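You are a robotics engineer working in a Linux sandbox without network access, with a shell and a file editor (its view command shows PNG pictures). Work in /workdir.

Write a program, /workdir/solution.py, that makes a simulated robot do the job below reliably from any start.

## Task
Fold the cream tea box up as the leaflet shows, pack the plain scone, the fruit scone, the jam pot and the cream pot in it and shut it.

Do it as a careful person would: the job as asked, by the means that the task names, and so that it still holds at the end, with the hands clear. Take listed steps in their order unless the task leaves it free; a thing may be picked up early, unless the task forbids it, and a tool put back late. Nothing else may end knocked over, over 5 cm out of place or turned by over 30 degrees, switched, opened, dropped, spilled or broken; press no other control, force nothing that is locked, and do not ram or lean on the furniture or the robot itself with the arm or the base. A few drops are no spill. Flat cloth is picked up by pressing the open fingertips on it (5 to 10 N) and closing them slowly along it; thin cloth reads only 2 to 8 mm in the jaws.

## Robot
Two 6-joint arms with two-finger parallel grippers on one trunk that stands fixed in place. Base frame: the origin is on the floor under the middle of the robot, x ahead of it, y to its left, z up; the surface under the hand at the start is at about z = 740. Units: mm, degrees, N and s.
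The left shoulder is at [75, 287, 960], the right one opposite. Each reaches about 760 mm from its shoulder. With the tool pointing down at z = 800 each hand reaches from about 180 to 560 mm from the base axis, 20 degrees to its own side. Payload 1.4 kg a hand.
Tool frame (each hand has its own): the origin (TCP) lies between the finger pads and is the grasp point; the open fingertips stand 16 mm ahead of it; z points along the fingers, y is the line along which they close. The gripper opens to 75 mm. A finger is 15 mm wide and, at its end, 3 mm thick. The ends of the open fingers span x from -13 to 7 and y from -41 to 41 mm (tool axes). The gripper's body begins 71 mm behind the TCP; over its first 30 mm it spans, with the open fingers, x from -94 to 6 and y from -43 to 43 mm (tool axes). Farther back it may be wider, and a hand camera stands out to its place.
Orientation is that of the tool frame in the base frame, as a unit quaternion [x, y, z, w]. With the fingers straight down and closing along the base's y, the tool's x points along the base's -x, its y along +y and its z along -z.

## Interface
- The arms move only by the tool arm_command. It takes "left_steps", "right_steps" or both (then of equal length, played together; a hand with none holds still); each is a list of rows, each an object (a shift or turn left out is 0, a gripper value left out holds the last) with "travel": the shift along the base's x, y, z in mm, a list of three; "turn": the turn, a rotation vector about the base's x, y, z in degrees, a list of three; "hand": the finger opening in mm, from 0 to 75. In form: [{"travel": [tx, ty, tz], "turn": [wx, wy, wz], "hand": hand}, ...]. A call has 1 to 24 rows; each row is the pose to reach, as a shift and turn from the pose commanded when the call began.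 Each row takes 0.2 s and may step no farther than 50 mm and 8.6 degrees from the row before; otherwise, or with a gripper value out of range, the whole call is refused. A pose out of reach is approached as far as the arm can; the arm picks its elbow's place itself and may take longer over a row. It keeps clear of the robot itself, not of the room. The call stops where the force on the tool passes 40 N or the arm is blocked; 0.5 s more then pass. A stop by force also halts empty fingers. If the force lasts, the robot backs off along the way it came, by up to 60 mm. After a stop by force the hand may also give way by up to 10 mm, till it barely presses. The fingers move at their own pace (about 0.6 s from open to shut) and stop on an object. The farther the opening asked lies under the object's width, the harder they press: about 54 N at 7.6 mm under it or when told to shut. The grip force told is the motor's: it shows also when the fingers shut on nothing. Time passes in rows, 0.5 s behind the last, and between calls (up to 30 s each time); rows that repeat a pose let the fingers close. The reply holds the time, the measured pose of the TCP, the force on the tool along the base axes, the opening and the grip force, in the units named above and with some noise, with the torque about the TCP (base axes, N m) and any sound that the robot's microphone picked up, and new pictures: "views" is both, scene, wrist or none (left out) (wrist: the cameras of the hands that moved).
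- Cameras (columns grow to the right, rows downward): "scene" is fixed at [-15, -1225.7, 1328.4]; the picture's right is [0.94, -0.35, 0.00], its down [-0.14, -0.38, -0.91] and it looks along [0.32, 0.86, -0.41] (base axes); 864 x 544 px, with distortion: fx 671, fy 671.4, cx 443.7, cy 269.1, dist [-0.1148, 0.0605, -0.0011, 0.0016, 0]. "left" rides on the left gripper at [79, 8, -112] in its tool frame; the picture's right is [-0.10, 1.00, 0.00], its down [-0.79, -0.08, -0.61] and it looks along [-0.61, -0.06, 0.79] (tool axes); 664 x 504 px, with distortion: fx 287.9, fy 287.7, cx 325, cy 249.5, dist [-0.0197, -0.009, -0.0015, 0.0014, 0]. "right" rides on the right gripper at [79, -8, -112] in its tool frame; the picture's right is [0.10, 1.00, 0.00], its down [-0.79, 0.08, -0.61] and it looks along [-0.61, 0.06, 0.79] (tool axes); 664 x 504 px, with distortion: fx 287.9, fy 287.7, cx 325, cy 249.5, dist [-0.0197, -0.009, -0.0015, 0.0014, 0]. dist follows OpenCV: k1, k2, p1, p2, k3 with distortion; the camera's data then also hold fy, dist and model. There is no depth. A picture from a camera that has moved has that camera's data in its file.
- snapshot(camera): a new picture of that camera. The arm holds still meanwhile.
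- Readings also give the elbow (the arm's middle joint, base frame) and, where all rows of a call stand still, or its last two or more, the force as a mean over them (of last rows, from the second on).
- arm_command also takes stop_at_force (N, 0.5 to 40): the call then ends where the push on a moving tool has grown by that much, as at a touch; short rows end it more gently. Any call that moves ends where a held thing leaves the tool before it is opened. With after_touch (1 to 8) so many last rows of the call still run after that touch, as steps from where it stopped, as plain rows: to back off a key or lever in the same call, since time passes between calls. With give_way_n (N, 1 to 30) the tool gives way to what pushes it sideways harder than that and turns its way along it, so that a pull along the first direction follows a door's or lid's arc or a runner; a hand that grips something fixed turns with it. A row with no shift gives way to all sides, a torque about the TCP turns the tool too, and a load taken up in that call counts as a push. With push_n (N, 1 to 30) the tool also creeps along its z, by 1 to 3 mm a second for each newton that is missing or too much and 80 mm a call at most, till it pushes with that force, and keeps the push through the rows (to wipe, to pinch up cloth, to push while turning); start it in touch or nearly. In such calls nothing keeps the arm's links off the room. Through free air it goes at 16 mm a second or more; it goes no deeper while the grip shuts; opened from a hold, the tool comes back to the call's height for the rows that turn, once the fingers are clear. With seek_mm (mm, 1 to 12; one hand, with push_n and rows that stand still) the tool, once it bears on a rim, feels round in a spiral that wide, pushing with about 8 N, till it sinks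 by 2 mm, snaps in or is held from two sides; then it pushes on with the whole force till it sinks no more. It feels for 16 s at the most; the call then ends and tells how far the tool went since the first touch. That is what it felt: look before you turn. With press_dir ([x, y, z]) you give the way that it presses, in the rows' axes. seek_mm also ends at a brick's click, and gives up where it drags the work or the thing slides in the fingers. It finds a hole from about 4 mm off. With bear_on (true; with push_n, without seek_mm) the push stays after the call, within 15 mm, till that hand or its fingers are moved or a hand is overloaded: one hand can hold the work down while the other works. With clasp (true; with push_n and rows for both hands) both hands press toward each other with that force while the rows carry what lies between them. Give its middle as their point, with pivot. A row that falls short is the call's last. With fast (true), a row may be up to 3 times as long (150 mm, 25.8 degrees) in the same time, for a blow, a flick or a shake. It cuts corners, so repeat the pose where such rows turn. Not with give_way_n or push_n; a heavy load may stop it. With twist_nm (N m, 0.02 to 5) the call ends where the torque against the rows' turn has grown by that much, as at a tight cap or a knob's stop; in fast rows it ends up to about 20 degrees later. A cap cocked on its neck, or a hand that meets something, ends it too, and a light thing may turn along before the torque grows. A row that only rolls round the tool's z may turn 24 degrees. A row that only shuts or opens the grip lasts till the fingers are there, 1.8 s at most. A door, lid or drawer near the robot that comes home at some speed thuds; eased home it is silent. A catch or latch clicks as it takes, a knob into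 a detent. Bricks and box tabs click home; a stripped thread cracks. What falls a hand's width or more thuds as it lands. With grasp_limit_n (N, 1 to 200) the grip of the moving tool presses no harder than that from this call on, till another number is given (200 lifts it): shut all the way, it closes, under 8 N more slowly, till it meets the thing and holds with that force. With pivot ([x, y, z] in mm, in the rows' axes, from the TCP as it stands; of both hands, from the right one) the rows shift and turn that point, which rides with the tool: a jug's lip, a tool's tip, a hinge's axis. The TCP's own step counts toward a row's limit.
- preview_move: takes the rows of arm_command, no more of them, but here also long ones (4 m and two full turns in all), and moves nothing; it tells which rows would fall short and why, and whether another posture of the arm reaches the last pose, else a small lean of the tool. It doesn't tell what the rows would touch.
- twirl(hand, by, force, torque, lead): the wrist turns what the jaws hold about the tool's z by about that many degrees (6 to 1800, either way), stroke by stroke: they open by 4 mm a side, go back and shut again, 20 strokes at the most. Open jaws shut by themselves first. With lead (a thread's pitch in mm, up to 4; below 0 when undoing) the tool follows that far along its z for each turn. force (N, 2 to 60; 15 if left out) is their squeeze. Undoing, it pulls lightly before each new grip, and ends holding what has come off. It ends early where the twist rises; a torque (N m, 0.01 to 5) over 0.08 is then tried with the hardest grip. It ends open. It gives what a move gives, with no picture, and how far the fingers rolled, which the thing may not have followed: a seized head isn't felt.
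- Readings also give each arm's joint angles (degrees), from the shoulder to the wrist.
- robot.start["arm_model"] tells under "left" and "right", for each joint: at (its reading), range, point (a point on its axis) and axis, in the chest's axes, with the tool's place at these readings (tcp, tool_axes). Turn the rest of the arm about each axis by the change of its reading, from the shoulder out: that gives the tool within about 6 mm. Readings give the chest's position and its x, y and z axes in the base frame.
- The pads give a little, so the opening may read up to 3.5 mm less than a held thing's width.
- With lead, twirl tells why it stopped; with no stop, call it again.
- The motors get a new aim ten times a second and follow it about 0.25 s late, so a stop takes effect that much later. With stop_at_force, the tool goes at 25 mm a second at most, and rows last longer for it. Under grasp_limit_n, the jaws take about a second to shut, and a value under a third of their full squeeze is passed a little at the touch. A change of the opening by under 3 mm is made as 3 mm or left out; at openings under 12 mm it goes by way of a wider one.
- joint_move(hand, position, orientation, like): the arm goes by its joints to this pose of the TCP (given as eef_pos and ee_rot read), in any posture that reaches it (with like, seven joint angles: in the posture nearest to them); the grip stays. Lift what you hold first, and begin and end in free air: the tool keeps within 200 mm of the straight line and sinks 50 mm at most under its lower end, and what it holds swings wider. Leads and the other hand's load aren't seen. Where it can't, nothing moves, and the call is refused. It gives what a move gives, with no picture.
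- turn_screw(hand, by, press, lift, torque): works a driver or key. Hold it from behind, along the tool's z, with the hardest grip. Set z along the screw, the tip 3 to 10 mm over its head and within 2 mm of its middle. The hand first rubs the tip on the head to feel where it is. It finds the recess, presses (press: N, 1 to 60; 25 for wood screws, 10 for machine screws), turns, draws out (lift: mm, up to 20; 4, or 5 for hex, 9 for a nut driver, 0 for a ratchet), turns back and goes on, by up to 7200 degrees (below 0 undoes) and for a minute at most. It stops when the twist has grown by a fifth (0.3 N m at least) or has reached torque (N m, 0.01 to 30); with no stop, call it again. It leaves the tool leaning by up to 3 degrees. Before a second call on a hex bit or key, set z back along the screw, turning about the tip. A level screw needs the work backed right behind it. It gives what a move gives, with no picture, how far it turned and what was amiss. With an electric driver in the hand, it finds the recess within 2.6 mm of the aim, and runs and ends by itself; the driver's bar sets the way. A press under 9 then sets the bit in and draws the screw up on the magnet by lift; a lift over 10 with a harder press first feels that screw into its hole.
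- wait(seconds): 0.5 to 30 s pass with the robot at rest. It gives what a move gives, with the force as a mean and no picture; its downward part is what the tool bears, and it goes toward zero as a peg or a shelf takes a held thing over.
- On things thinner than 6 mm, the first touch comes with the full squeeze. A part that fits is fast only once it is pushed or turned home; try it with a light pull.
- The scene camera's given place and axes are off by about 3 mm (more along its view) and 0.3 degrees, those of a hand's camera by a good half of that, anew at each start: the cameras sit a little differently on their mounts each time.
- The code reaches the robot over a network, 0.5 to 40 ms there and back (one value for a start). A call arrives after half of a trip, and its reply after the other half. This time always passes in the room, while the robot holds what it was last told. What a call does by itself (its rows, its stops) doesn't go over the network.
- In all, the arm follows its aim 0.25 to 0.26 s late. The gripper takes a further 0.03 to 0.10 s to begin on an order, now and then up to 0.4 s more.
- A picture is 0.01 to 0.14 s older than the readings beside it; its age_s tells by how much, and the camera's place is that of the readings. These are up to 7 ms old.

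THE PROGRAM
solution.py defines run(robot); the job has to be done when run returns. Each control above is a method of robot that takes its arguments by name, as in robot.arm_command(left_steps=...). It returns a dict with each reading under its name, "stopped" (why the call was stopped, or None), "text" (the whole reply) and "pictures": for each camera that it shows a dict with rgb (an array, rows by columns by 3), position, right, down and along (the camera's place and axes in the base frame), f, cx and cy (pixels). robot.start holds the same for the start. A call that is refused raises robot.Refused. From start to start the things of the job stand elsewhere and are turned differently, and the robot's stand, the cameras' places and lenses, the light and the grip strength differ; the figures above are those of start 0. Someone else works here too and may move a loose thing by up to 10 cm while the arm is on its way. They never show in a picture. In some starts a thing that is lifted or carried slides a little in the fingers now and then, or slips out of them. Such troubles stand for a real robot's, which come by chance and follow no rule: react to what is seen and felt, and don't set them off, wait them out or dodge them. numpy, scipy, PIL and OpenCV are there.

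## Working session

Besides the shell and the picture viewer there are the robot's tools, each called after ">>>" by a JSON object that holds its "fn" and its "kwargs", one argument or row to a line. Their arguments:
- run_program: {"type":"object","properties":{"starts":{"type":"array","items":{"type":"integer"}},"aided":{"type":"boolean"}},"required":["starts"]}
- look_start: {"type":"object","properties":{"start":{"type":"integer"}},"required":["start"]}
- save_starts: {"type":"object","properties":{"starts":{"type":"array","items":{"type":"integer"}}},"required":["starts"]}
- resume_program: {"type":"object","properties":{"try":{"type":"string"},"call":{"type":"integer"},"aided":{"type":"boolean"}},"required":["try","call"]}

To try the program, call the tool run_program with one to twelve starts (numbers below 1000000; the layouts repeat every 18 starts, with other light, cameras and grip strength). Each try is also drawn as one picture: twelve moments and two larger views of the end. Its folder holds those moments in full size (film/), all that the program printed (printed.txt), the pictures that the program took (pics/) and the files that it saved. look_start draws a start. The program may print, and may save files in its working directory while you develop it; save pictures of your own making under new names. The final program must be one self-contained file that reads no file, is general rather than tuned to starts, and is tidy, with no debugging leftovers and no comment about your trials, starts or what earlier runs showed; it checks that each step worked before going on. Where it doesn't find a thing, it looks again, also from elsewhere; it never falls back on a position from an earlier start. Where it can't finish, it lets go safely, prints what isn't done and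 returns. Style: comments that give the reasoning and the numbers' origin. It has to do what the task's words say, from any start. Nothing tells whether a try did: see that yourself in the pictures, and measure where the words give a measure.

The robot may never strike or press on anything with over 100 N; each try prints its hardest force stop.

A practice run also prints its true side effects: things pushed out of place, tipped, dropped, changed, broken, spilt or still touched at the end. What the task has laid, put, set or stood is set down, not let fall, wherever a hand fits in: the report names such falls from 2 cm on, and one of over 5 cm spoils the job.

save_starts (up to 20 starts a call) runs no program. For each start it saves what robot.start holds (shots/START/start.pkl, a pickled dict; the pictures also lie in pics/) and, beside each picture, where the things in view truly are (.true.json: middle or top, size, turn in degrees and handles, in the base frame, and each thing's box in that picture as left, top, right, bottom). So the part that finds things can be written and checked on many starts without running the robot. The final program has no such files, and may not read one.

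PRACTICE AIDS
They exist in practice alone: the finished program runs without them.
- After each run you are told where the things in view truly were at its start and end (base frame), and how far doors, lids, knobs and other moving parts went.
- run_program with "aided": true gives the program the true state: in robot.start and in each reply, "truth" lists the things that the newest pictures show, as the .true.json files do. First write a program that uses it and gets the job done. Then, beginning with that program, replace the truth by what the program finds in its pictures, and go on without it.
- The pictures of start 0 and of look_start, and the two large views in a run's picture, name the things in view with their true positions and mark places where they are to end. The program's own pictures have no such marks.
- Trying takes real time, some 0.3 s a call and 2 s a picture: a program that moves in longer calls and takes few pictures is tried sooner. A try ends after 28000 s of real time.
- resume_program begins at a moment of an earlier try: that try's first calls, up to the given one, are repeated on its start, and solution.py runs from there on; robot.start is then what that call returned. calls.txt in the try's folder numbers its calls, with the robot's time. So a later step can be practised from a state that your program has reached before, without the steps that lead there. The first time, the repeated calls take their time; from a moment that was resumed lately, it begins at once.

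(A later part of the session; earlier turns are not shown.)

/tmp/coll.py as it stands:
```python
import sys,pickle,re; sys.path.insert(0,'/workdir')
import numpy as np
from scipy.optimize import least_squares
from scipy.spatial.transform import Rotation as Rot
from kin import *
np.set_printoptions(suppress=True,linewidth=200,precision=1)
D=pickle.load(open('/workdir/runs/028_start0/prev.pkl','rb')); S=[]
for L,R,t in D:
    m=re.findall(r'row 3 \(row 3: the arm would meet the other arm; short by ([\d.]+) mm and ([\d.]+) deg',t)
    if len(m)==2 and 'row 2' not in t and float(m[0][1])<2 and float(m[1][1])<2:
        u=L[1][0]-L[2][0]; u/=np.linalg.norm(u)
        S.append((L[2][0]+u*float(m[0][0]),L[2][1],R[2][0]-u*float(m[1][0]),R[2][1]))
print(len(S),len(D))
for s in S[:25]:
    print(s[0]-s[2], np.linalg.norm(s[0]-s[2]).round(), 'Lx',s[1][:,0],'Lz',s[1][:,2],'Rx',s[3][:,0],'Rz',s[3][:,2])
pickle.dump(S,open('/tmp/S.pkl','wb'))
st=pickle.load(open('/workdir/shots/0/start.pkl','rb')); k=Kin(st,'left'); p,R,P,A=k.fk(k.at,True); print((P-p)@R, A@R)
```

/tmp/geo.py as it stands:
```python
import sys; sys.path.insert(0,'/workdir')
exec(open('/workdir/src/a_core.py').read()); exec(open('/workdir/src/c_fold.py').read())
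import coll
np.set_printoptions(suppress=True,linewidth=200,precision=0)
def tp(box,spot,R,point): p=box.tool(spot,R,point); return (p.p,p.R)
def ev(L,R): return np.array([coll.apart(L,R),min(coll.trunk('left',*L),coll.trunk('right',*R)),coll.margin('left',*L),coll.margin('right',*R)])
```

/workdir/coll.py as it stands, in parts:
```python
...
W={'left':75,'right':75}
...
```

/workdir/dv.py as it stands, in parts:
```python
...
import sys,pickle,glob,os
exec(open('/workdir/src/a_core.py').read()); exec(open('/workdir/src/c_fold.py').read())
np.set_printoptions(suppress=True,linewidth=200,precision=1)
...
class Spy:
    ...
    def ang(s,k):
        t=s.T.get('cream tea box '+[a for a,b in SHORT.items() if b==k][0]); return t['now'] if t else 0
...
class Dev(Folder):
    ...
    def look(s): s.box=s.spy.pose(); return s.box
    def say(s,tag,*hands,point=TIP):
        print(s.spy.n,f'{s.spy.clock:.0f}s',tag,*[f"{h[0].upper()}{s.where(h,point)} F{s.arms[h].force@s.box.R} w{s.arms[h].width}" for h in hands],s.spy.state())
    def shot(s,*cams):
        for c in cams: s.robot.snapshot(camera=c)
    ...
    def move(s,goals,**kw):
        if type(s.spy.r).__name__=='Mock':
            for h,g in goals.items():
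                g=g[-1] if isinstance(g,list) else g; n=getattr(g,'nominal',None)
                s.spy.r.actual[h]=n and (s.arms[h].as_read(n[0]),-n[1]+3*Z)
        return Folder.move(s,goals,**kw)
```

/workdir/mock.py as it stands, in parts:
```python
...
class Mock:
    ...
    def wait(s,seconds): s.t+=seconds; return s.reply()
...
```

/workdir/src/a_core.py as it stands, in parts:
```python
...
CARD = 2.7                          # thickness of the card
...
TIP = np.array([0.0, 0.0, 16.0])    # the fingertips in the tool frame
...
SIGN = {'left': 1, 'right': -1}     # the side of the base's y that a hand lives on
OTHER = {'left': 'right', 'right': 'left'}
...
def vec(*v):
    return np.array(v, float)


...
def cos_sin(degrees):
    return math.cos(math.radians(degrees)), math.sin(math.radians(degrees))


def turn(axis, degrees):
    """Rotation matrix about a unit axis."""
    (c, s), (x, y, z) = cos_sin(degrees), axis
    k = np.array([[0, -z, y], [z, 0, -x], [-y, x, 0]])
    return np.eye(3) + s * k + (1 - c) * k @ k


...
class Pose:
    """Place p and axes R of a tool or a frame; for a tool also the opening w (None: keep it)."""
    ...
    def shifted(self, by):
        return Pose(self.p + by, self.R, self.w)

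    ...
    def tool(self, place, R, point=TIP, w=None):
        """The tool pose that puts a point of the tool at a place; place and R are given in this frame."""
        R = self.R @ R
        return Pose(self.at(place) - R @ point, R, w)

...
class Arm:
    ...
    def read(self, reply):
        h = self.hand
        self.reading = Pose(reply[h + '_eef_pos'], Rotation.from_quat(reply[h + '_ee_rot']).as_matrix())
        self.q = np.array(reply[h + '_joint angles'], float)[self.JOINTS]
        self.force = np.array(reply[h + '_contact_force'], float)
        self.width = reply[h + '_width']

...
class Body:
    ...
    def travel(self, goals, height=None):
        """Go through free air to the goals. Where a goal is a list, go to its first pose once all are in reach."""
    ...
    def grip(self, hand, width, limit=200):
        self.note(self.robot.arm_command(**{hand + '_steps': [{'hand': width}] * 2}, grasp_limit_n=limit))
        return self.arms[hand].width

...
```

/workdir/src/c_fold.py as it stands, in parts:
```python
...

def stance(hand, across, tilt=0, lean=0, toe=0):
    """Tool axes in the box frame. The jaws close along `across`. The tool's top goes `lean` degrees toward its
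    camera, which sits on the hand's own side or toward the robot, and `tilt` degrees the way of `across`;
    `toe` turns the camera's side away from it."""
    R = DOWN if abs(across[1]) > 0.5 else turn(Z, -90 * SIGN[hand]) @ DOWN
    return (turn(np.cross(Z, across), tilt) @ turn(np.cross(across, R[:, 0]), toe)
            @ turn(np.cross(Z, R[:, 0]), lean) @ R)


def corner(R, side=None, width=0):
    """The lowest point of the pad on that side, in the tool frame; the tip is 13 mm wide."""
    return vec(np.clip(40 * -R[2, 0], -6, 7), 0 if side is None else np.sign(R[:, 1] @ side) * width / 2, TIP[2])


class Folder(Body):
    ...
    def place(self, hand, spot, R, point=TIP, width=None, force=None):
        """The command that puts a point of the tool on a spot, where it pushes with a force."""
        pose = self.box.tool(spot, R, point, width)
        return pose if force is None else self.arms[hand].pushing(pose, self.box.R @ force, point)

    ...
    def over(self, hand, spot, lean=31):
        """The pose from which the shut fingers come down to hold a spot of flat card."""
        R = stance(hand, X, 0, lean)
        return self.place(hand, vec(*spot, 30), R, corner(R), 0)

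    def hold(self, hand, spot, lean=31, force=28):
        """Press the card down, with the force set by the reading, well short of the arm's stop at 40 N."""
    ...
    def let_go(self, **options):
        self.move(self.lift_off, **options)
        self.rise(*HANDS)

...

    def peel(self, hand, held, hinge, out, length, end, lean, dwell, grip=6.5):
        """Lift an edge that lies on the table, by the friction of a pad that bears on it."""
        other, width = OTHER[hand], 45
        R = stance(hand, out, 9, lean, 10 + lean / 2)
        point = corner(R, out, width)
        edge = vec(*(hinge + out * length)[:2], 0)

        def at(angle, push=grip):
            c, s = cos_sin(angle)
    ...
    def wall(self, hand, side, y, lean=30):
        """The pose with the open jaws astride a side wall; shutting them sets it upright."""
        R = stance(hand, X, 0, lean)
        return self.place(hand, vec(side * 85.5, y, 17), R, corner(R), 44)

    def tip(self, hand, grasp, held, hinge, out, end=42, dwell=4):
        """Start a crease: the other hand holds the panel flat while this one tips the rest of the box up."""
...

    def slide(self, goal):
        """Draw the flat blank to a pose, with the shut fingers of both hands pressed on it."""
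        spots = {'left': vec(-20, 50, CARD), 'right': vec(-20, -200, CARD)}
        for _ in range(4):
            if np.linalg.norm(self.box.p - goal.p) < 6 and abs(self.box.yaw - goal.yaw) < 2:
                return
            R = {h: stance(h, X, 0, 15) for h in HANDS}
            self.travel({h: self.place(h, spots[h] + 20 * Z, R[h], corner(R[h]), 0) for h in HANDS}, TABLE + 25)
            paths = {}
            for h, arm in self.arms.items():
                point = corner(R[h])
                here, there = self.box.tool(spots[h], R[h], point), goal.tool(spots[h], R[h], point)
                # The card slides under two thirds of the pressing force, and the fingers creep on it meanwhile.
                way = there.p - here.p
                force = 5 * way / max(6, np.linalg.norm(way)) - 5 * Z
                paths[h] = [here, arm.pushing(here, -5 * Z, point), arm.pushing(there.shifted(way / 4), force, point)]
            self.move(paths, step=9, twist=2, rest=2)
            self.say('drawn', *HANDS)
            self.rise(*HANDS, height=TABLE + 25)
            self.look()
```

>>> {"fn": "resume_program", "kwargs": {
  "try": "036_start0",
  "call": 4,
  "aided": true
}}

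```text
start 0: the program ran to its end; ended at 124 s after 50 calls; force stops 0; side effects: none; picture: runs/046_start0/film.png
truly, at the start (base frame, mm): cream tea box middle [443.0, 8.0, 741.0], turned 176.0 degrees; plain scone middle [447.0, 347.0, 760.0], turned 157.0 degrees; cream tea box inside top [442.0, 6.0, 743.0], turned 176.0 degrees; fruit scone middle [530.0, 312.0, 760.0], turned -163.0 degrees; jam pot middle [465.0, -460.0, 760.0], turned 110.0 degrees; cream pot middle [380.0, -490.0, 759.0], turned 110.0 degrees; cream tea box right back ear middle [330.0, -95.0, 741.0], turned to 0.0 degrees (shut 90.0, open 0.0); cream tea box right lid wing middle [333.0, -205.0, 741.0], turned to 0.0 degrees (shut 90.0, open 0.0); cream tea box right front ear middle [344.0, 127.0, 741.0], turned to -0.0 degrees (shut 90.0, open 0.0); cream tea box right side middle [337.0, 15.0, 741.0], turned to 0.0 degrees (shut 90.0, open 0.0); cream tea box lid middle [429.0, -208.0, 741.0], turned to 0.0 degrees (shut 90.0, open 0.0); cream tea box back wall middle [436.0, -103.0, 741.0], turned to -0.0 degrees (shut 90.0, open 0.0); cream tea box front wall middle [450.0, 118.0, 741.0], turned to -0.0 degrees (shut 90.0, open 0.0); cream tea box wall top middle [451.0, 143.0, 741.0], turned to 0.0 degrees (shut 90.0, open 0.0); cream tea box lid flap middle [423.0, -309.0, 741.0], turned to 0.0 degrees (shut 90.0, open 0.0); cream tea box inner wall middle [453.0, 168.0, 741.0], turned to 0.0 degrees (shut 90.0, open 0.0)
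truly, at the end (base frame, mm): cream tea box middle [395.0, 24.0, 741.0], turned -179.0 degrees; plain scone middle [447.0, 347.0, 760.0], turned 157.0 degrees; cream tea box inside top [395.0, 22.0, 743.0], turned -179.0 degrees; fruit scone middle [530.0, 312.0, 760.0], turned -163.0 degrees; jam pot middle [465.0, -460.0, 760.0], turned 110.0 degrees; cream pot middle [380.0, -490.0, 759.0], turned 110.0 degrees; cream tea box right back ear middle [309.0, -87.0, 763.0], turned to -1.0 degrees (shut 90.0, open 0.0); cream tea box right side middle [308.0, 23.0, 763.0], turned to 80.8 degrees (shut 90.0, open 0.0); cream tea box front wall middle [394.0, 135.0, 742.0], turned to 0.3 degrees (shut 90.0, open 0.0); cream tea box wall top middle [394.0, 160.0, 742.0], turned to -0.0 degrees (shut 90.0, open 0.0); cream tea box right front ear middle [306.0, 136.0, 763.0], turned to -1.0 degrees (shut 90.0, open 0.0); cream tea box left front ear middle [482.0, 138.0, 763.0], turned to -1.0 degrees (shut 90.0, open 0.0); cream tea box left side middle [483.0, 25.0, 763.0], turned to 80.6 degrees (shut 90.0, open 0.0); cream tea box back wall middle [397.0, -87.0, 742.0], turned to 0.0 degrees (shut 90.0, open 0.0); cream tea box inner wall middle [393.0, 184.0, 742.0], turned to -0.0 degrees (shut 90.0, open 0.0); cream tea box right lid wing middle [302.0, -196.0, 742.0], turned to 1.4 degrees (shut 90.0, open 0.0)
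truly, parts that move: cream tea box right back ear turns from 90 (shut) to 0 (open) degrees: 0 at the start, -4.1 to 1.6 on the way, -1 at the end; cream tea box right lid wing turns from 90 (shut) to 0 (open) degrees: 0 at the start, 0 to 8.7 on the way, 1.4 at the end; cream tea box right front ear turns from 90 (shut) to 0 (open) degrees: -0 at the start, -4.2 to 0.1 on the way, -1 at the end; cream tea box right side turns from 90 (shut) to 0 (open) degrees: 0 at the start, -0.1 to 136.4 on the way, 80.8 at the end; cream tea box lid turns from 90 (shut) to 0 (open) degrees: 0 at the start, -0.4 to 0 on the way, -0.3 at the end; cream tea box back wall turns from 90 (shut) to 0 (open) degrees: -0 at the start, -0 to 2.8 on the way, 0 at the end; cream tea box front wall turns from 90 (shut) to 0 (open) degrees: -0 at the start, -0 to 0.8 on the way, 0.3 at the end; cream tea box wall top turns from 90 (shut) to 0 (open) degrees: 0 at the start, 0 to 0 on the way, -0 at the end
4 15s hold 25 L[94.3 61.  -8.8] F[ 2.   0.3 25.9] w0.0 box[397.  26.] -1.1 
8 20s touch -4.8 R[-133.   -21.1   -1.2] F[-1.3 -1.6  8.8] w45.2 box[397.  26.] -1.1 
9 22s push R[-122.5  -20.9   -0.5] F[-5.4 -1.1  8.7] w45.7 box[397.  26.] -1.1 
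10 24s lifted R[-121.7  -20.9    8.2] F[-5.2 -0.3 -2.1] w45.7 box[398.  26.] -1.1 z745 tilt2 LS=2
11 29s peeled R[-54.  -15.9 142.5] F[-3.1 -3.5 -1.6] w45.2 L[116.7  60.9  -9.8] F[ 0.8  0.2 26.2] w0.0 box[397.  26.] -1.1 z746 tilt3 LS=3
12 33s held R[-52.9 -15.7 143.7] F[-0.7 -1.8  0.2] w45.2 box[397.  26.] -1.1 z746 tilt3 LS=3
13 36s off R[-129.6  -21.5   68.8] F[ 1.5  1.7 -0.7] w45.2 box[397.  26.] -1.1 z746 tilt3 LS=3
15 42s A box[398.  25.] -1.7 LS=8
19 47s hold 23 R[ -9.8 -63.8  -7.1] F[ 0.7 -1.4 25.5] w0.0 box[398.  25.] -1.7 LS=8
21 51s push L[120.1  60.2   1.6] F[4.7 0.5 2.7] w60.5 R[-39.9 -63.8  -6.5] F[-1.2 -1.2 26.7] w0.0 box[397.  25.] -1.7 LS=10
22 55s swept L[54.9 62.5 18.7] F[ 5.7 -0.6  7.7] w60.1 R[-42.2 -63.3  -6.2] F[-0.3 -0.6 26.1] w0.0 box[393.  26.] 0.0 LS=135 LFE=-2 LBE=-2
23 66s held L[54.5 62.6 18.6] F[3.8 1.1 5.6] w60.1 box[393.  26.] 0.0 LS=136 LFE=-4 LBE=-4
24 68s off L[107.   60.2  32.5] F[-3.6  0.8 -0.3] w59.9 box[393.  26.] 0.0 LS=81
26 71s far box[393.  26.] 0.0 LS=81
30 77s grasp 2.2 L[85.4 36.8 21.7] F[-0.2  1.   0.8] w2.2 box[396.  26.] 0.0 LS=91
32 80s hold 23 R[-112.6  -60.3   -4.5] F[ 1.4  0.2 24.9] w0.0 box[396.  26.] 0.0 LS=90
33 85s tipped L[ 31.2  37.7 129.2] F[ 3.9 -5.1 -2.2] w2.2 R[-113.6  -54.8   -1. ] F[-0.8 -2.3 27.7] w0.0 box[375.  26.] 0.8 z801 tilt40 RS=33 LS=93 BW=3 RW=9
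36 94s down L[85.  38.  21.5] F[-5.   1.3  1.4] w2.2 box[394.  24.] 0.0 RS=15 LS=90 RW=4?
39 97s B box[394.  24.] 0.0 RS=15 LS=81
43 101s hold 24 L[-9.5 61.2 -5.5] F[ 1.9 -1.7 25.9] w0.0 box[394.  24.] 0.0 RS=15 LS=81
45 104s push R[-120.2  -59.3    5.6] F[-7.9 -3.   0.5] w60.1 L[20.6 61.1 -6. ] F[ 0.8 -1.3 25. ] w0.0 box[394.  24.] 0.0 RS=16 LS=81
46 109s swept R[-56.5 -60.3  23.9] F[-5.5 -0.9  8.1] w59.9 L[21.2 60.8 -5.6] F[ 1.6 -0.7 24.9] w0.0 box[395.  24.] 0.6 RS=136 LS=81 RFE=-2 RBE=-2
47 119s held R[-56.2 -60.3  23.9] F[-4.4  0.5  5.3] w59.9 box[395.  24.] 0.6 RS=136 LS=81 RFE=-4 RBE=-4
48 122s off R[-109.7  -60.7   31.9] F[ 1.8  0.5 -0.6] w59.8 box[395.  24.] 0.6 RS=81 LS=81
50 124s near box[395.  24.] 0.6 RS=81 LS=81
```

View /workdir/runs/046_start0/film.png

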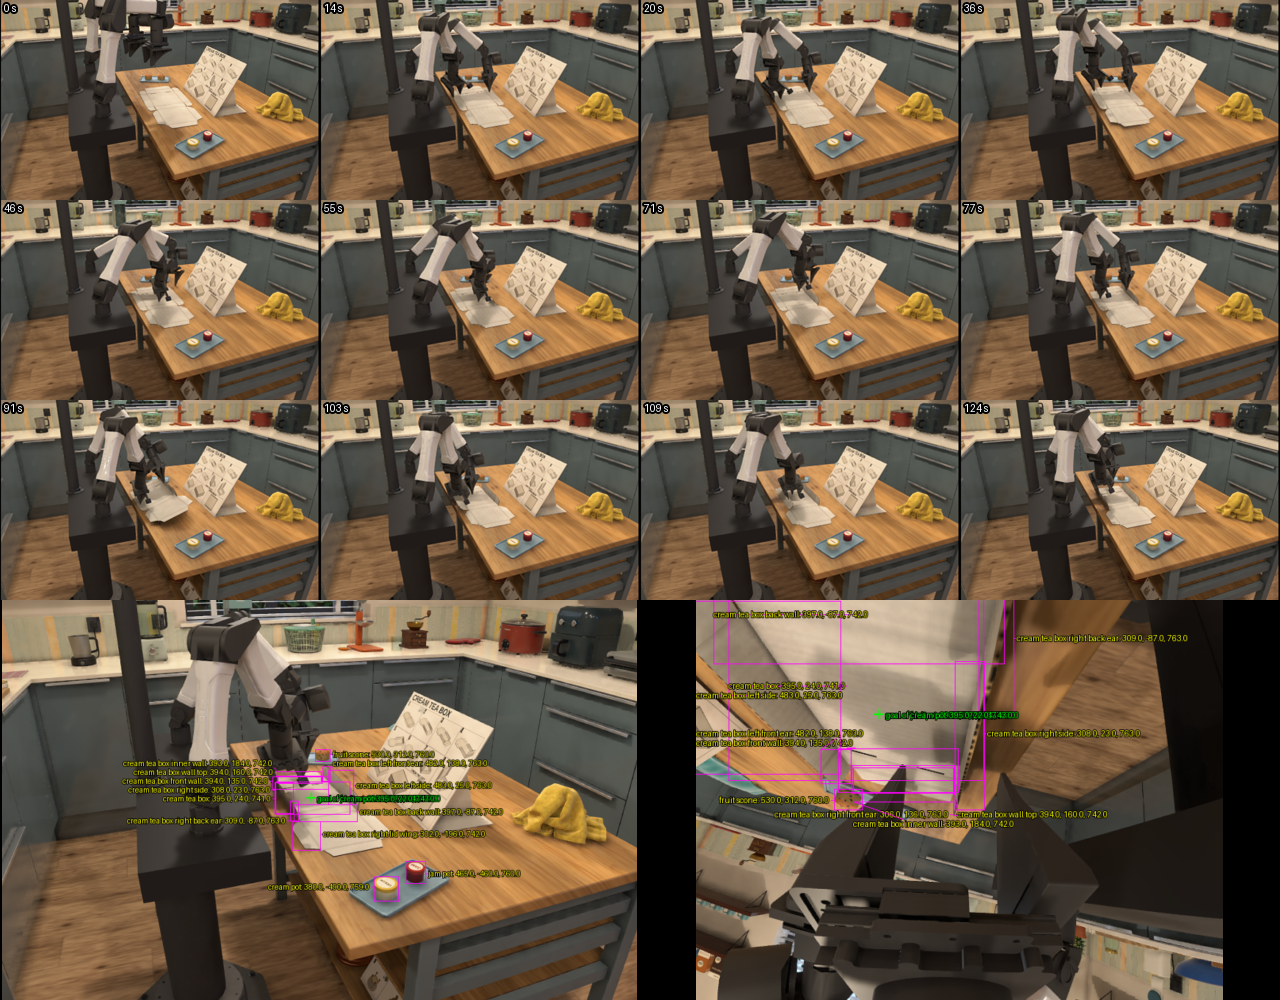

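```bash
cd /workdir; head -30 runs/046_start0/calls.txt | cut -c1-200; ls runs/046_start0 runs/046_start0/film; grep -n 'peeled\|lifted\|push\|touch' runs/045_start0/printed.txt | cut -c1-220
```

```text
1 0.3 s preview_move
2 3.7 s arm_command
3 7.8 s arm_command
4 9.0 s arm_command
5 9.3 s preview_move
6 11.6 s arm_command
7 13.8 s arm_command
8 14.7 s arm_command
9 16.1 s arm_command
10 17.4 s arm_command
11 18.6 s arm_command
12 19.7 s arm_command
13 21.5 s arm_command
14 24.2 s arm_command
15 28.6 s arm_command
16 33.1 s wait
17 35.7 s arm_command
18 41.0 s arm_command
19 42.2 s arm_command
20 42.2 s preview_move
21 44.0 s arm_command
22 46.1 s arm_command
23 47.1 s arm_command
24 48.6 s arm_command
25 50.6 s arm_command
26 55.0 s arm_command
27 65.5 s wait
28 67.9 s arm_command
29 69.8 s arm_command
30 71.0 s arm_command
runs/046_start0:
calls.txt
film
film.png
printed.txt
solution.py

runs/046_start0/film:
00_0s.png
01_14s.png
02_20s.png
03_36s.png
04_46s.png
05_55s.png
06_71s.png
07_77s.png
08_91s.png
09_103s.png
10_109s.png
11_124s.png
```

```bash
cd /workdir
python3 - <<'E'
s=open('src/c_fold.py').read()
new='''    def ears(self, hand, sides, end=158, dwell=8):
        """Turn the ears at this hand's end of the box in, with the shut fingers for a peg."""
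        other, way = OTHER[hand], SIGN[hand]
        R, radius = stance(hand, X, 0, 30), 34
        point = corner(R)

        def at(side, angle, share=1.0, off=0):
            c, s = cos_sin(angle)
            along, normal = way * Y * c - side * X * s, -way * Y * s - side * X * c
            # Level with the ear's top edge the peg is 13 mm thick and 25 mm wide; its tip is 5 mm off its middle.
            behind = CARD / 2 + 6.5 * abs(c) + 12.4 * abs(s) + off
            spot = vec(side * 89, way * (85.6 - 5 + 5), 22) + radius * along - behind * normal
            return self.place(hand, spot, R, point, 0, normal * share * 55 / radius)

        self.travel({other: self.over(other, (0, -55 * way)), hand: at(sides[0], 0, 0, 8).shifted(35 * Z)})
        self.hold(other, (0, -55 * way), force=22)
        for side in sides:
            beside = at(side, 0, 0, 8)
            self.move({hand: [beside.shifted(40 * Z), beside]}, step=25)
            self.move({hand: [at(side, a) for a in np.linspace(0, end, 9)]}, step=9)
            self.say('turned', hand, point=point)
            self.wait(dwell)
            self.say('held', hand, point=point)
            back = at(side, 75, 0)
            self.move({hand: [at(side, 130, 0.6), at(side, 100, 0.2), back, back.shifted(40 * Z)]}, step=12)
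            self.say('off', hand, point=point)
        self.let_go()

    def roll(self, start, reach=27):
        """Raise the front wall and roll the inner wall over and down: the inner finger leads the inner wall round,
        while the outer one comes to stand behind the front wall, so that shutting the jaws drives the tabs home."""
        hand = 'left'

        def ray(angle):
            return vec(0, *cos_sin(angle))

        def pose(spot, tilt, width, force):
            R = stance(hand, Y, tilt)
            return self.place(hand, spot, R, vec(0, -width / 2 - 1.5, TIP[2]), width, force)

        def raising(angle, share=1.0):
            tilt = np.interp(angle, (30, 90), (35, 25))
            edge = vec(0, 89, CARD / 2) + 89.4 * ray(angle)
            # The finger's back, which tapers by 10 degrees, bears on the edge 12 mm above the tip.
            back = ray(100 - tilt)
            spot = edge - 12 * back + 2.8 * ray(10 - tilt)
            return pose(spot, tilt, 44, ray(190 - tilt) * np.interp(angle, (20, 60), (5, 3)) * share)

        def rolling(angle):
            tilt = np.interp(angle, (60, 90, 110, 135, 160), (25, 18, 15, 8, 0))
            crease = vec(0, 89, 44.3) + 6.7 * ray(90 + min(90, 0.6 * angle))
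            spot = crease + reach * ray(90 + angle) + 2.8 * ray(angle)
            width = min(44, (92 - spot[1]) / cos_sin(tilt)[0] - 1.5) if angle > 80 else 44
            force = -ray(angle) * 195 / reach
            return pose(spot, tilt, width, force * (1, angle < 90, 1))

        beside = raising(start, 0).shifted(self.box.R @ Y * 14)
        self.travel({'right': self.over('right', (0, -55)), hand: beside.shifted(35 * Z)})
        self.hold('right', (0, -55))
        self.move({hand: [beside, raising(start, 0)]}, step=8)
        self.say('beside', hand)
        self.move({hand: [raising(a) for a in np.linspace(start, 50, 4)]}, step=8)
        self.say('raising', hand)
        self.move({hand: [raising(a) for a in np.linspace(60, 90, 4)]}, step=8)
        self.say('raised', hand)
        for part in ((0, 20, 40), (60, 75), (90,), (110,), (135,), (160,), (175,)):
            self.move({hand: [rolling(a) for a in part]}, step=5)
            self.say(f'roll {part[-1]}', hand)
        self.say(f'squeeze {self.grip(hand, 0, 20)}', hand)
        self.wait(2)
        self.grip(hand, 25)
        self.say('open', hand)
        self.let_go()

'''
s=s.replace("    def slide(self, goal):",new+"    def slide(self, goal):")
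open('src/c_fold.py','w').write(s)
E
cat > solution.py <<'E'
def run(robot):
    exec(open('/workdir/dv.py').read(),globals())
    d=Dev(robot); A=lambda k,m=0:max(m,d.spy.ang(k))
    d.ears('left',(1,-1)); d.look(); d.say('ears')
    d.tip('right',d.wall('right',-1,-45),(40,112),vec(0,89,CARD/2),Y,45); d.look(); d.say('tipped')
    d.roll(A('FW',15)); d.look(); d.say('rolled'); d.shot('scene')
E
python3 mock.py 395 24 0.6 2>&1 | grep -v '^[0-9]'; grep -n -A12 'HALF' vis.py | head -30
```

```text
   ! 21 arm_command ['MOCK row 11 apart/trunk/margin [ -8. 110.  10.] at left[408. 159. 739.] right[301.  34. 857.]']
   ! 23 arm_command ['MOCK row 1 apart/trunk/margin [ -8. 110.  10.] at left[408. 159. 739.] right[301.  34. 856.]']
worst [-19.  85.   1.] time 89.70000000000003
26:HALF=[(0,178.4),(29,178.4),(29,181.2),(63,181.2),(63,178.4),(78,178.4),(81.5,138.7),(81.5,132),(85.2,132),(85.2,89),(86,86),(86.4,139.8),(116,139.8),(125,122),(125,85.6),(127,85.6),(127,-85.6),(125,-85.6),(125,-118),(116,-135.6),(86.4,-135.6),(86,-86),(84,-89),(84,-132.2),(79.5,-132.2),(80,-136.5),(92,-143.5),(104,-158),(113,-177),(113,-282.5),(79.5,-295),(79.5,-300.2),(75,-300.2),(63,-334.3),(0,-334.3)]
27-def outline(half=None):
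28:    half=HALF if half is None else half
29-    return np.array(half[1:-1]+[(-x,y) for x,y in half[-2:0:-1]],float)
30-def toworld(P,centre,yaw,z=742.7):
31-    a=np.radians(yaw); P=np.asarray(P,float)
32-    return np.stack([centre[0]+P[...,0]*np.cos(a)-P[...,1]*np.sin(a),centre[1]+P[...,0]*np.sin(a)+P[...,1]*np.cos(a),z+0*P[...,0]],-1)
33-def cardness(rgb):
34-    f=cv2.GaussianBlur(rgb.astype(np.float32),(0,0),0.7)
35-    return np.log(f[...,2]+8), (f[...,2]+3)/(f[...,0]+3), f
36-def samples(poly,step=4):
37-    P=[];N=[]
38-    for a,b in zip(poly,np.roll(poly,-1,0)):
39-        L=np.linalg.norm(b-a)
40-        if L<8: continue
```

```bash
cd /workdir; python3 - <<'E'
s=open('src/c_fold.py').read()
new='''    def aside(self, hand):
        return self.place(hand, vec(-20, 230 * SIGN[hand], 110), stance(hand, X, 0, 20))

    def nod(self, end=55, dwell=6):
        """Start the front wall's crease: take the tray by a wall and tip it forward, so the table bends the flap."""
        grasp = self.wall('right', -1, -30)
        pivot, axis = self.box.at((0, 89, CARD / 2)), -self.box.R[:, 0]

        def at(angle):
            R = turn(axis, angle)
            return Pose(pivot + R @ (grasp.p - pivot) - Z * min(4, angle / 5), R @ grasp.R)

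        self.travel({'left': self.aside('left'), 'right': grasp.shifted(-grasp.R[:, 2] * 45)})
        self.move({'right': grasp}, rest=1)
        self.say(f"grasp {self.grip('right', 0, 40)}", 'right')
        self.move({'right': [at(a) for a in np.linspace(0, end, 7)[1:]]}, step=10)
        self.say('tipped', 'right')
        self.wait(dwell)
        self.move({'right': [at(a) for a in np.linspace(end, 0, 5)[1:]]}, step=16, twist=6)
        self.say('down', 'right')
        self.grip('right', 44)
        self.move({'right': grasp.shifted(-grasp.R[:, 2] * 55)}, step=20)

'''
s=s.replace("    def ears(self,",new+"    def ears(self,")
open('src/c_fold.py','w').write(s)
s=open('solution.py').read().replace("d.tip('right',d.wall('right',-1,-45),(40,112),vec(0,89,CARD/2),Y,45)","d.nod()")
open('solution.py','w').write(s)
E
python3 mock.py 395 24 0.6 2>&1 | grep -v '^[0-9]'
```

```text
   ! 19 arm_command ['MOCK row 14 apart/trunk/margin [ -7. 107.   6.] at left[374. 256. 863.] right[301.  48. 845.]']
   ! 21 arm_command ['MOCK row 1 apart/trunk/margin [-29. 108. -17.] at left[374. 256. 863.] right[300.  62. 852.]']
worst [-32.  85. -36.] time 88.10000000000004
```

```bash
cd /workdir; sed -i "s/def nod(self, end=55/def nod(self, end=46/; s/self.wall('right', -1, -30)/self.wall('right', -1, -30, 34)/; s/vec(-20, 230 \* SIGN\[hand\], 110)/vec(-20, 260 * SIGN[hand], 110)/" src/c_fold.py; python3 mock.py 395 24 0.6 2>&1 | grep -v '^[0-9]'
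```

```text
worst [14. 86.  3.] time 86.10000000000004
```

>>> {"fn": "resume_program", "kwargs": {
  "try": "046_start0",
  "call": 54,
  "aided": true
}}

```text
start 0: the program crashed; ended at 197 s after 29 calls; force stops 1, the hardest at 40 N; side effects: tea carton is still touched; picture: runs/047_start0/film.png
truly, at the start (base frame, mm): cream tea box middle [443.0, 8.0, 741.0], turned 176.0 degrees; plain scone middle [447.0, 347.0, 760.0], turned 157.0 degrees; cream tea box inside top [442.0, 6.0, 743.0], turned 176.0 degrees; fruit scone middle [530.0, 312.0, 760.0], turned -163.0 degrees; jam pot middle [465.0, -460.0, 760.0], turned 110.0 degrees; cream pot middle [380.0, -490.0, 759.0], turned 110.0 degrees; cream tea box right back ear middle [330.0, -95.0, 741.0], turned to 0.0 degrees (shut 90.0, open 0.0); cream tea box right lid wing middle [333.0, -205.0, 741.0], turned to 0.0 degrees (shut 90.0, open 0.0); cream tea box right front ear middle [344.0, 127.0, 741.0], turned to -0.0 degrees (shut 90.0, open 0.0); cream tea box right side middle [337.0, 15.0, 741.0], turned to 0.0 degrees (shut 90.0, open 0.0); cream tea box lid middle [429.0, -208.0, 741.0], turned to 0.0 degrees (shut 90.0, open 0.0); cream tea box back wall middle [436.0, -103.0, 741.0], turned to -0.0 degrees (shut 90.0, open 0.0); cream tea box front wall middle [450.0, 118.0, 741.0], turned to -0.0 degrees (shut 90.0, open 0.0); cream tea box wall top middle [451.0, 143.0, 741.0], turned to 0.0 degrees (shut 90.0, open 0.0); cream tea box lid flap middle [423.0, -309.0, 741.0], turned to 0.0 degrees (shut 90.0, open 0.0); cream tea box inner wall middle [453.0, 168.0, 741.0], turned to 0.0 degrees (shut 90.0, open 0.0)
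truly, at the end (base frame, mm): cream tea box middle [405.0, 34.0, 741.0], turned 176.0 degrees; plain scone middle [447.0, 347.0, 760.0], turned 157.0 degrees; cream tea box inside top [405.0, 33.0, 743.0], turned 176.0 degrees; fruit scone middle [530.0, 312.0, 760.0], turned -163.0 degrees; jam pot middle [465.0, -460.0, 760.0], turned 110.0 degrees; cream pot middle [380.0, -490.0, 759.0], turned 110.0 degrees; cream tea box inner wall middle [417.0, 194.0, 743.0], turned to 1.2 degrees (shut 90.0, open 0.0); cream tea box back wall middle [397.0, -76.0, 741.0], turned to 0.1 degrees (shut 90.0, open 0.0); cream tea box wall top middle [415.0, 170.0, 742.0], turned to 1.2 degrees (shut 90.0, open 0.0); cream tea box front wall middle [413.0, 145.0, 742.0], turned to 0.5 degrees (shut 90.0, open 0.0); cream tea box right back ear middle [310.0, -69.0, 762.0], turned to -1.3 degrees (shut 90.0, open 0.0); cream tea box left back ear middle [485.0, -82.0, 762.0], turned to -0.9 degrees (shut 90.0, open 0.0); cream tea box right side middle [318.0, 41.0, 763.0], turned to 80.8 degrees (shut 90.0, open 0.0); cream tea box left side middle [493.0, 28.0, 763.0], turned to 80.4 degrees (shut 90.0, open 0.0); scone tray middle [488.0, 329.0, 745.0], turned -113.0 degrees; cream tea box right front ear middle [329.0, 153.0, 763.0], turned to 6.1 degrees (shut 90.0, open 0.0)
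truly, parts that move: cream tea box right back ear turns from 90 (shut) to 0 (open) degrees: 0 at the start, -4.1 to 1.6 on the way, -1.3 at the end; cream tea box right lid wing turns from 90 (shut) to 0 (open) degrees: 0 at the start, 0 to 8.7 on the way, 1.3 at the end; cream tea box right front ear turns from 90 (shut) to 0 (open) degrees: -0 at the start, -4.2 to 17.2 on the way, 6.1 at the end; cream tea box right side turns from 90 (shut) to 0 (open) degrees: 0 at the start, -0.1 to 136.4 on the way, 80.8 at the end; cream tea box lid turns from 90 (shut) to 0 (open) degrees: 0 at the start, -0.4 to 0 on the way, 0 at the end; cream tea box back wall turns from 90 (shut) to 0 (open) degrees: -0 at the start, -1.9 to 2.8 on the way, 0.1 at the end; cream tea box front wall turns from 90 (shut) to 0 (open) degrees: -0 at the start, -1.1 to 1.3 on the way, 0.5 at the end; cream tea box wall top turns from 90 (shut) to 0 (open) degrees: 0 at the start, -0.2 to 8.1 on the way, 1.2 at the end
4 129s hold 19 R[ -7.3 -61.1  -4.2] F[-0.6 -1.1 23. ] w0.0 box[395.  24.] 0.6 RS=81 LS=81
6 134s turned L[85.4 90.5 25.7] F[-0.9 15.   8.2] w0.0 box[396.  22.] -0.6 RS=81 LS=96 LFE=12
7 143s held L[84.2 59.5 28.6] F[0.1 1.5 1.7] w0.0 box[396.  21.] -1.1 RS=81 LS=102 LFE=6
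8 146s off L[ 61.7 108.6  62.1] F[ 1.2  0.3 -0.5] w0.0 box[394.  23.] 0.6 RS=81 LS=81 LFE=6
10 152s turned L[-85.7  71.6  19.1] F[-3.3  3.8  1.8] w0.0 box[394.  22.] 0.6 RS=99 LS=81 RFE=17 LFE=6?
11 161s held L[-85.5  69.2  19.3] F[-1.9  3.1  1.1] w0.0 box[394.  22.] 0.6 RS=100 LS=81 RFE=15 LFE=6?
12 163s off L[-59.3 108.1  63.2] F[ 0.2 -1.1 -1.4] w0.0 box[402.  27.] -4.0 RS=81 LS=81 RFE=6 LFE=6?
14 166s ears box[402.  27.] -4.0 RS=81 LS=81 RFE=6 LFE=6
18 173s grasp 2.2 R[-84.6 -22.5  21.1] F[1.1 1.1 0.4] w2.2 box[403.  27.] -4.6 RS=89 LS=80 RFE=6 LFE=6?
19 176s tipped R[-81.9  31.3  88.4] F[-2.8 -6.   0.4] w2.3 box[409.  72.] -5.1 z798 tilt23 RS=88 LS=80 RFE=6 LFE=6 WT=8 IW=8 BW=-2
21 185s down R[-82.9 -20.5  22.7] F[-1.1  1.1  5. ] w2.3 box[404.  32.] -4.0 z745 tilt2 RS=89 LS=80 RFE=6 LFE=6? BW=2
23 187s tipped box[404.  32.] -4.0 RS=81 LS=80? RFE=6 LFE=6?
27 194s hold 22 R[ -8.5 -63.9  -8.2] F[-0.2 -0.8 24.9] w0.0 box[404.  32.] -4.0 RS=81 LS=80 RFE=6 LFE=6?
28 196s beside L[ -0.1 200.7   9.3] F[ 1.5 14.2 22.5] w43.4 box[404.  32.] -4.0 RS=81 LS=80 RFE=6 LFE=6?
   ! 29 arm_command ['stops so far: 1, the hardest at 40 N', 'stopped in row 5 (left hand): the force on the tool passed its limit at 40 N (the readings are from after the stop); the commanded pose is now the measured one']
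Traceback (most recent call last):
  File "solution.py", line 6, in run
    d.roll(A('FW',15)); d.look(); d.say('rolled'); d.shot('scene')
    ~~~~~~^^^^^^^^^^^^
  File "<string>", line 247, in roll
  File "<string>", line 56, in move
  File "<string>", line 223, in move
<run_path>.Trouble: stopped in row 5 (left hand): the force on the tool passed its limit at 40 N (the readings are from after the stop); the commanded pose is now the measured one
```

```bash
cd /workdir
python3 - <<'E'
import re
s=open('src/c_fold.py').read()
a=s.index("    def aside(self"); b=s.index("    def roll(self")
new='''    def ears(self, hand, sides, end=158, dwell=8):
        """Turn the ears at this hand's end of the box in, with the shut fingers for a peg."""
        other, way, radius = OTHER[hand], SIGN[hand], 38

        def at(side, angle, share=1.0, off=0):
            c, s = cos_sin(angle)
            along, normal = way * Y * c - side * X * s, -way * Y * s - side * X * c
            # Pushed high up, the side wall would lean in and jam the ear on the card under it: the tip leads, low down.
            early = np.interp(angle, (35, 80), (1, 0))
            R = stance(hand, X * side, 17 * early, 31)
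            # The fingers' slanting edge meets the ear's top 16 mm ahead of their lowest corner.
            spot = vec(side * 87, way * 85.6, 20 - 11 * early) + radius * along - (CARD / 2 + 5 + off) * normal
            spot += way * Y * (5 + 7 * s)
            return self.place(hand, spot, R, corner(R), 0, normal * share * EAR / radius)

        self.travel({other: self.over(other, (0, -55 * way)), hand: at(sides[0], 0, 0, 11).shifted(50 * Z)})
        self.hold(other, (0, -55 * way), force=24)
        for side in sides:
            beside = at(side, 0, 0, 11)
            self.move({hand: [beside.shifted(50 * Z), beside]}, step=25)
            for part in ((0, 15), (30,), (45, 60), (75, 90), (110, 130), (145, end)):
                self.move({hand: [at(side, a) for a in part]}, step=9, rest=1)
                self.say(f'turn {part[-1]}', hand)
            self.wait(dwell)
            self.say('held', hand)
            back = at(side, 80, 0, 5)
            self.move({hand: [at(side, 130, 0.6), at(side, 100, 0.2), back, back.shifted(40 * Z)]}, step=12)
            self.say('off', hand)
        self.let_go()

'''
s=s[:a]+new+s[b:]
s=s.replace("def stance(","EAR = 80\n\n\ndef stance(",1).replace("grip=6.5","grip=8.5")
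open('src/c_fold.py','w').write(s)
E
cat > solution.py <<'E'
def run(robot):
    exec(open('/workdir/dv.py').read(),globals())
    d=Dev(robot); A=lambda k,m=0:max(m,d.spy.ang(k))
    d.ears('left',(1,-1)); d.look(); d.say('ears')
    if type(robot).__name__!='Mock' and min(A('LFE'),A('RFE'))<70: return
    d.peel('left',(0,-55),vec(0,89,CARD/2),Y,89.4,48,15,4); d.look(); d.say('peel')
    if type(robot).__name__!='Mock' and A('FW')<8: return
    d.roll(A('FW',15)); d.look(); d.say('rolled'); d.shot('scene')
E
python3 mock.py 395 24 0.6 2>&1 | grep -v '^[0-9]'
```

```text
worst [18. 46.  1.] time 109.70000000000002
```

>>> {"fn": "resume_program", "kwargs": {
  "try": "046_start0",
  "call": 54,
  "aided": true
}}

```text
start 0: the program ran to its end; ended at 208 s after 39 calls; force stops 0; side effects: none; picture: runs/048_start0/film.png
truly, at the start (base frame, mm): cream tea box middle [443.0, 8.0, 741.0], turned 176.0 degrees; plain scone middle [447.0, 347.0, 760.0], turned 157.0 degrees; cream tea box inside top [442.0, 6.0, 743.0], turned 176.0 degrees; fruit scone middle [530.0, 312.0, 760.0], turned -163.0 degrees; jam pot middle [465.0, -460.0, 760.0], turned 110.0 degrees; cream pot middle [380.0, -490.0, 759.0], turned 110.0 degrees; cream tea box right back ear middle [330.0, -95.0, 741.0], turned to 0.0 degrees (shut 90.0, open 0.0); cream tea box right lid wing middle [333.0, -205.0, 741.0], turned to 0.0 degrees (shut 90.0, open 0.0); cream tea box right front ear middle [344.0, 127.0, 741.0], turned to -0.0 degrees (shut 90.0, open 0.0); cream tea box right side middle [337.0, 15.0, 741.0], turned to 0.0 degrees (shut 90.0, open 0.0); cream tea box lid middle [429.0, -208.0, 741.0], turned to 0.0 degrees (shut 90.0, open 0.0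); cream tea box back wall middle [436.0, -103.0, 741.0], turned to -0.0 degrees (shut 90.0, open 0.0); cream tea box front wall middle [450.0, 118.0, 741.0], turned to -0.0 degrees (shut 90.0, open 0.0); cream tea box wall top middle [451.0, 143.0, 741.0], turned to 0.0 degrees (shut 90.0, open 0.0); cream tea box lid flap middle [423.0, -309.0, 741.0], turned to 0.0 degrees (shut 90.0, open 0.0); cream tea box inner wall middle [453.0, 168.0, 741.0], turned to 0.0 degrees (shut 90.0, open 0.0)
truly, at the end (base frame, mm): cream tea box middle [395.0, 24.0, 741.0], turned -179.0 degrees; plain scone middle [447.0, 347.0, 760.0], turned 157.0 degrees; cream tea box inside top [396.0, 23.0, 743.0], turned -179.0 degrees; fruit scone middle [530.0, 312.0, 760.0], turned -163.0 degrees; jam pot middle [465.0, -460.0, 760.0], turned 110.0 degrees; cream pot middle [380.0, -490.0, 759.0], turned 110.0 degrees; cream tea box inner wall middle [394.0, 185.0, 742.0], turned to -0.7 degrees (shut 90.0, open 0.0); cream tea box wall top middle [394.0, 160.0, 742.0], turned to -0.8 degrees (shut 90.0, open 0.0); cream tea box back wall middle [397.0, -86.0, 742.0], turned to 0.1 degrees (shut 90.0, open 0.0); cream tea box front wall middle [394.0, 135.0, 742.0], turned to 1.0 degrees (shut 90.0, open 0.0); cream tea box left front ear middle [460.0, 107.0, 771.0], turned to 97.4 degrees (shut 90.0, open 0.0); cream tea box left back ear middle [488.0, -85.0, 762.0], turned to -0.9 degrees (shut 90.0, open 0.0); cream tea box right back ear middle [306.0, -87.0, 762.0], turned to -0.9 degrees (shut 90.0, open 0.0); cream tea box left side middle [487.0, 26.0, 762.0], turned to 70.7 degrees (shut 90.0, open 0.0); cream tea box right side middle [306.0, 23.0, 762.0], turned to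 74.0 degrees (shut 90.0, open 0.0); cream tea box right front ear middle [331.0, 107.0, 770.0], turned to 95.5 degrees (shut 90.0, open 0.0)
truly, parts that move: cream tea box right back ear turns from 90 (shut) to 0 (open) degrees: 0 at the start, -1 to 0 on the way, -0.9 at the end; cream tea box right lid wing turns from 90 (shut) to 0 (open) degrees: 0 at the start, 0 to 1.4 on the way, 1.4 at the end; cream tea box right front ear turns from 90 (shut) to 0 (open) degrees: -0 at the start, -1 to 160.6 on the way, 95.5 at the end; cream tea box right side turns from 90 (shut) to 0 (open) degrees: 0 at the start, 0 to 85.1 on the way, 74 at the end; cream tea box lid turns from 90 (shut) to 0 (open) degrees: 0 at the start, -0.3 to 0 on the way, -0.1 at the end; cream tea box back wall turns from 90 (shut) to 0 (open) degrees: -0 at the start, -0 to 0.3 on the way, 0.1 at the end; cream tea box front wall turns from 90 (shut) to 0 (open) degrees: -0 at the start, -0 to 3.7 on the way, 1 at the end; cream tea box wall top turns from 90 (shut) to 0 (open) degrees: 0 at the start, -0.8 to 1.8 on the way, -0.8 at the end
32s turn 15 L[ 78.3 123.7  14.3] F[ 4.5 -0.8 -0.8] w0.0 box[395.  24.] 0.6 RS=81 LS=81 LFE=17
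7 133s turn 30 L[ 70.  121.9  14.5] F[ 4.4  1.2 -0.1] w0.0 box[395.  24.] 0.6 RS=81 LS=83 LFE=30
8 135s turn 60 L[ 57.5 110.1  19.9] F[ 3.9  0.1 -1.1] w0.0 box[395.  24.] 0.6 RS=81 LS=86 LFE=62
9 136s turn 90 L[53.3 92.  26.5] F[ 3.4  0.5 -0.7] w0.0 box[395.  24.] 0.6 RS=81 LS=84 LFE=91
10 138s turn 130 L[63.5 65.3 29.1] F[-2.1  1.8 -0.5] w0.0 box[395.  24.] 0.6 RS=81 LS=75 LFE=135
11 140s turn 158 L[80.3 50.  30.1] F[-2.6  1.5  0.2] w0.0 box[395.  24.] 0.6 RS=81 LS=71 LFE=164
12 148s held L[80.5 49.9 30.1] F[-1.4  1.5  1.4] w0.0 box[395.  24.] 0.6 RS=81 LS=71 LFE=164
13 151s off L[ 52.9 108.4  63.6] F[ 0.2 -0.3 -1.1] w0.0 box[395.  24.] 0.6 RS=81 LS=71 LFE=98
15 155s turn 15 L[-73.8 120.8  19.1] F[-1.6 -0.9 -0.7] w0.0 box[395.  24.] 0.6 RS=81 LS=71 RFE=22 LFE=98
16 156s turn 30 L[-65.1 118.9  19.3] F[-1.8  0.3  0.4] w0.0 box[395.  24.] 0.6 RS=82 LS=71 RFE=36 LFE=98
17 158s turn 60 L[-50.3 108.6  24.9] F[-2.7  0.7  0.9] w0.0 box[395.  24.] 0.6 RS=85 LS=71 RFE=66 LFE=98
18 159s turn 90 L[-46.7  92.   27.7] F[-1.9  1.9  1.7] w0.0 box[395.  24.] 0.6 RS=85 LS=71 RFE=89 LFE=98
19 161s turn 130 L[-57.9  66.9  26.7] F[-1.1  1.5  1.3] w0.0 box[395.  24.] 0.6 RS=83 LS=71 RFE=132 LFE=98
20 162s turn 158 L[-74.3  54.3  24.2] F[ 0.8  1.2 -0.4] w0.0 box[395.  24.] 0.6 RS=74 LS=71 RFE=160 LFE=98
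21 171s held L[-74.3  54.2  24.3] F[-0.2  0.6 -0.7] w0.0 box[395.  24.] 0.6 RS=74 LS=71 RFE=161 LFE=98
22 174s off L[-50.2 108.5  64.1] F[ 2.2  0.8 -0.7] w0.0 box[395.  24.] 0.6 RS=74 LS=71 RFE=96 LFE=98
24 177s ears box[395.  24.] 0.6 RS=74 LS=71 RFE=96 LFE=98
28 184s hold 24 R[ -9.2 -63.7  -7.3] F[ 0.9 -0.2 26.9] w0.0 box[395.  24.] 0.6 RS=74 LS=71 RFE=96 LFE=98
32 189s touch -5.0 L[  1.3 183.6  -1.5] F[-1.7  1.   7.8] w45.2 box[395.  24.] 0.6 RS=74 LS=71 RFE=96 LFE=97
33 190s push L[  2.3 174.8  -0.9] F[0.6 9.8 5.6] w46.1 box[395.  24.] 0.6 RS=74 LS=71 RFE=96 LFE=97
34 193s lifted L[  2.4 174.    7.7] F[-1.   9.9 -0.6] w46.1 box[395.  24.] 0.6 RS=74 LS=71 RFE=96 LFE=97 FW=4 WT=2
35 195s peeled L[  5.3 128.1  68.8] F[ 4.3 -1.3 -1.2] w45.4 R[-32.4 -62.9  -6.6] F[-0.4 -1.3 26.6] w0.0 box[395.  24.] 0.6 RS=74 LS=71 RFE=96 LFE=97
36 200s held L[  5.3 128.   68.6] F[ 0.6 -0.4 -0.2] w45.4 box[395.  24.] 0.6 RS=74 LS=71 RFE=96 LFE=97
37 202s off L[  1.4 185.4  33.8] F[-0.5 -0.5 -0.3] w45.4 box[395.  24.] 0.6 RS=74 LS=71 RFE=96 LFE=97
39 208s peel box[395.  24.] 0.6 RS=74 LS=71 RFE=96 LFE=97
```

```bash
cd /workdir
cat > /tmp/g1.py <<'E'
exec(open('/tmp/geo.py').read())
coll.W.update(left=0,right=3)
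box=Pose((395,24,740),np.eye(3))
for hold in ((0,113),(20,113),(60,150)):
  for gy in (-45,-65):
    for lean in (30,35):
      out=[]
      for a in (25,32,40):
        R=stance('right',X,0,lean); g=box.tool(vec(-85.5,gy,17),R,corner(R)); piv=box.at((0,89,1.35)); T=turn(-X,a)
        Rh=stance('left',X,0,31)
        out.append(ev(tp(box,vec(*hold,0),Rh,corner(Rh)),(piv+T@(g.p-piv),T@g.R))[[0,3]])
      print(hold,gy,lean,*out)
E
python3 /tmp/g1.py
```

```text
(0, 113) -45 30 [15. 39.] [10. 27.] [-25.  10.]
(0, 113) -45 35 [20. 45.] [13. 33.] [-10.  18.]
(0, 113) -65 30 [29. 39.] [18. 27.] [-10.  11.]
(0, 113) -65 35 [36. 45.] [25. 33.] [ 7. 18.]
(20, 113) -45 30 [21. 39.] [16. 27.] [-18.  10.]
(20, 113) -45 35 [31. 45.] [29. 33.] [-5. 18.]
(20, 113) -65 30 [36. 39.] [31. 27.] [-5. 11.]
(20, 113) -65 35 [47. 45.] [40. 33.] [11. 18.]
(60, 150) -45 30 [64. 39.] [55. 27.] [33. 10.]
(60, 150) -45 35 [73. 45.] [62. 33.] [44. 18.]
(60, 150) -65 30 [79. 39.] [68. 27.] [44. 11.]
(60, 150) -65 35 [89. 45.] [77. 33.] [58. 18.]
```

```bash
cd /workdir; python3 - <<'E'
s=open('src/c_fold.py').read()
s=s.replace('''            early = np.interp(angle, (35, 80), (1, 0))
            R = stance(hand, X * side, 17 * early, 31)
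            # The fingers' slanting edge meets the ear's top 16 mm ahead of their lowest corner.
            spot = vec(side * 87, way * 85.6, 20 - 11 * early) + radius * along - (CARD / 2 + 5 + off) * normal
            spot += way * Y * (5 + 7 * s)
''','''            R = stance(hand, X * side, np.interp(angle, (35, 80, 130), (17, 0, -10)), 31)
            # The fingers' slanting edge meets the ear's top 16 mm ahead of their lowest corner.
            spot = vec(side * 87, way * (85.6 + 5 + 9 * s), 9) + radius * along - (CARD / 2 + 5 + off) * normal
''').replace("end=158","end=150").replace("((0, 15), (30,), (45, 60), (75, 90), (110, 130), (145, end))","((0, 15, 30, 45, 60, 75, 90), (110, 130, end))")
s=s.replace("EAR = 80","EAR = 70")
open('src/c_fold.py','w').write(s)
E
cat > solution.py <<'E'
def run(robot):
    exec(open('/workdir/dv.py').read(),globals())
    d=Dev(robot); A=lambda k,m=0:max(m,d.spy.ang(k))
    d.ears('left',(1,-1)); d.look(); d.say('ears')
    if type(robot).__name__!='Mock' and min(A('LFE'),A('RFE'))<70: return
    d.tip('right',d.wall('right',-1,-60,33),(0,110),vec(0,89,CARD/2),Y,38); d.look(); d.say('tipped')
    if type(robot).__name__!='Mock' and A('FW')<8: return
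    d.roll(A('FW',10)); d.look(); d.say('rolled'); d.shot('scene')
E
python3 mock.py 395 24 0.6 2>&1 | grep -v '^[0-9]'
```

```text
worst [10. 46.  1.] time 92.50000000000004
```

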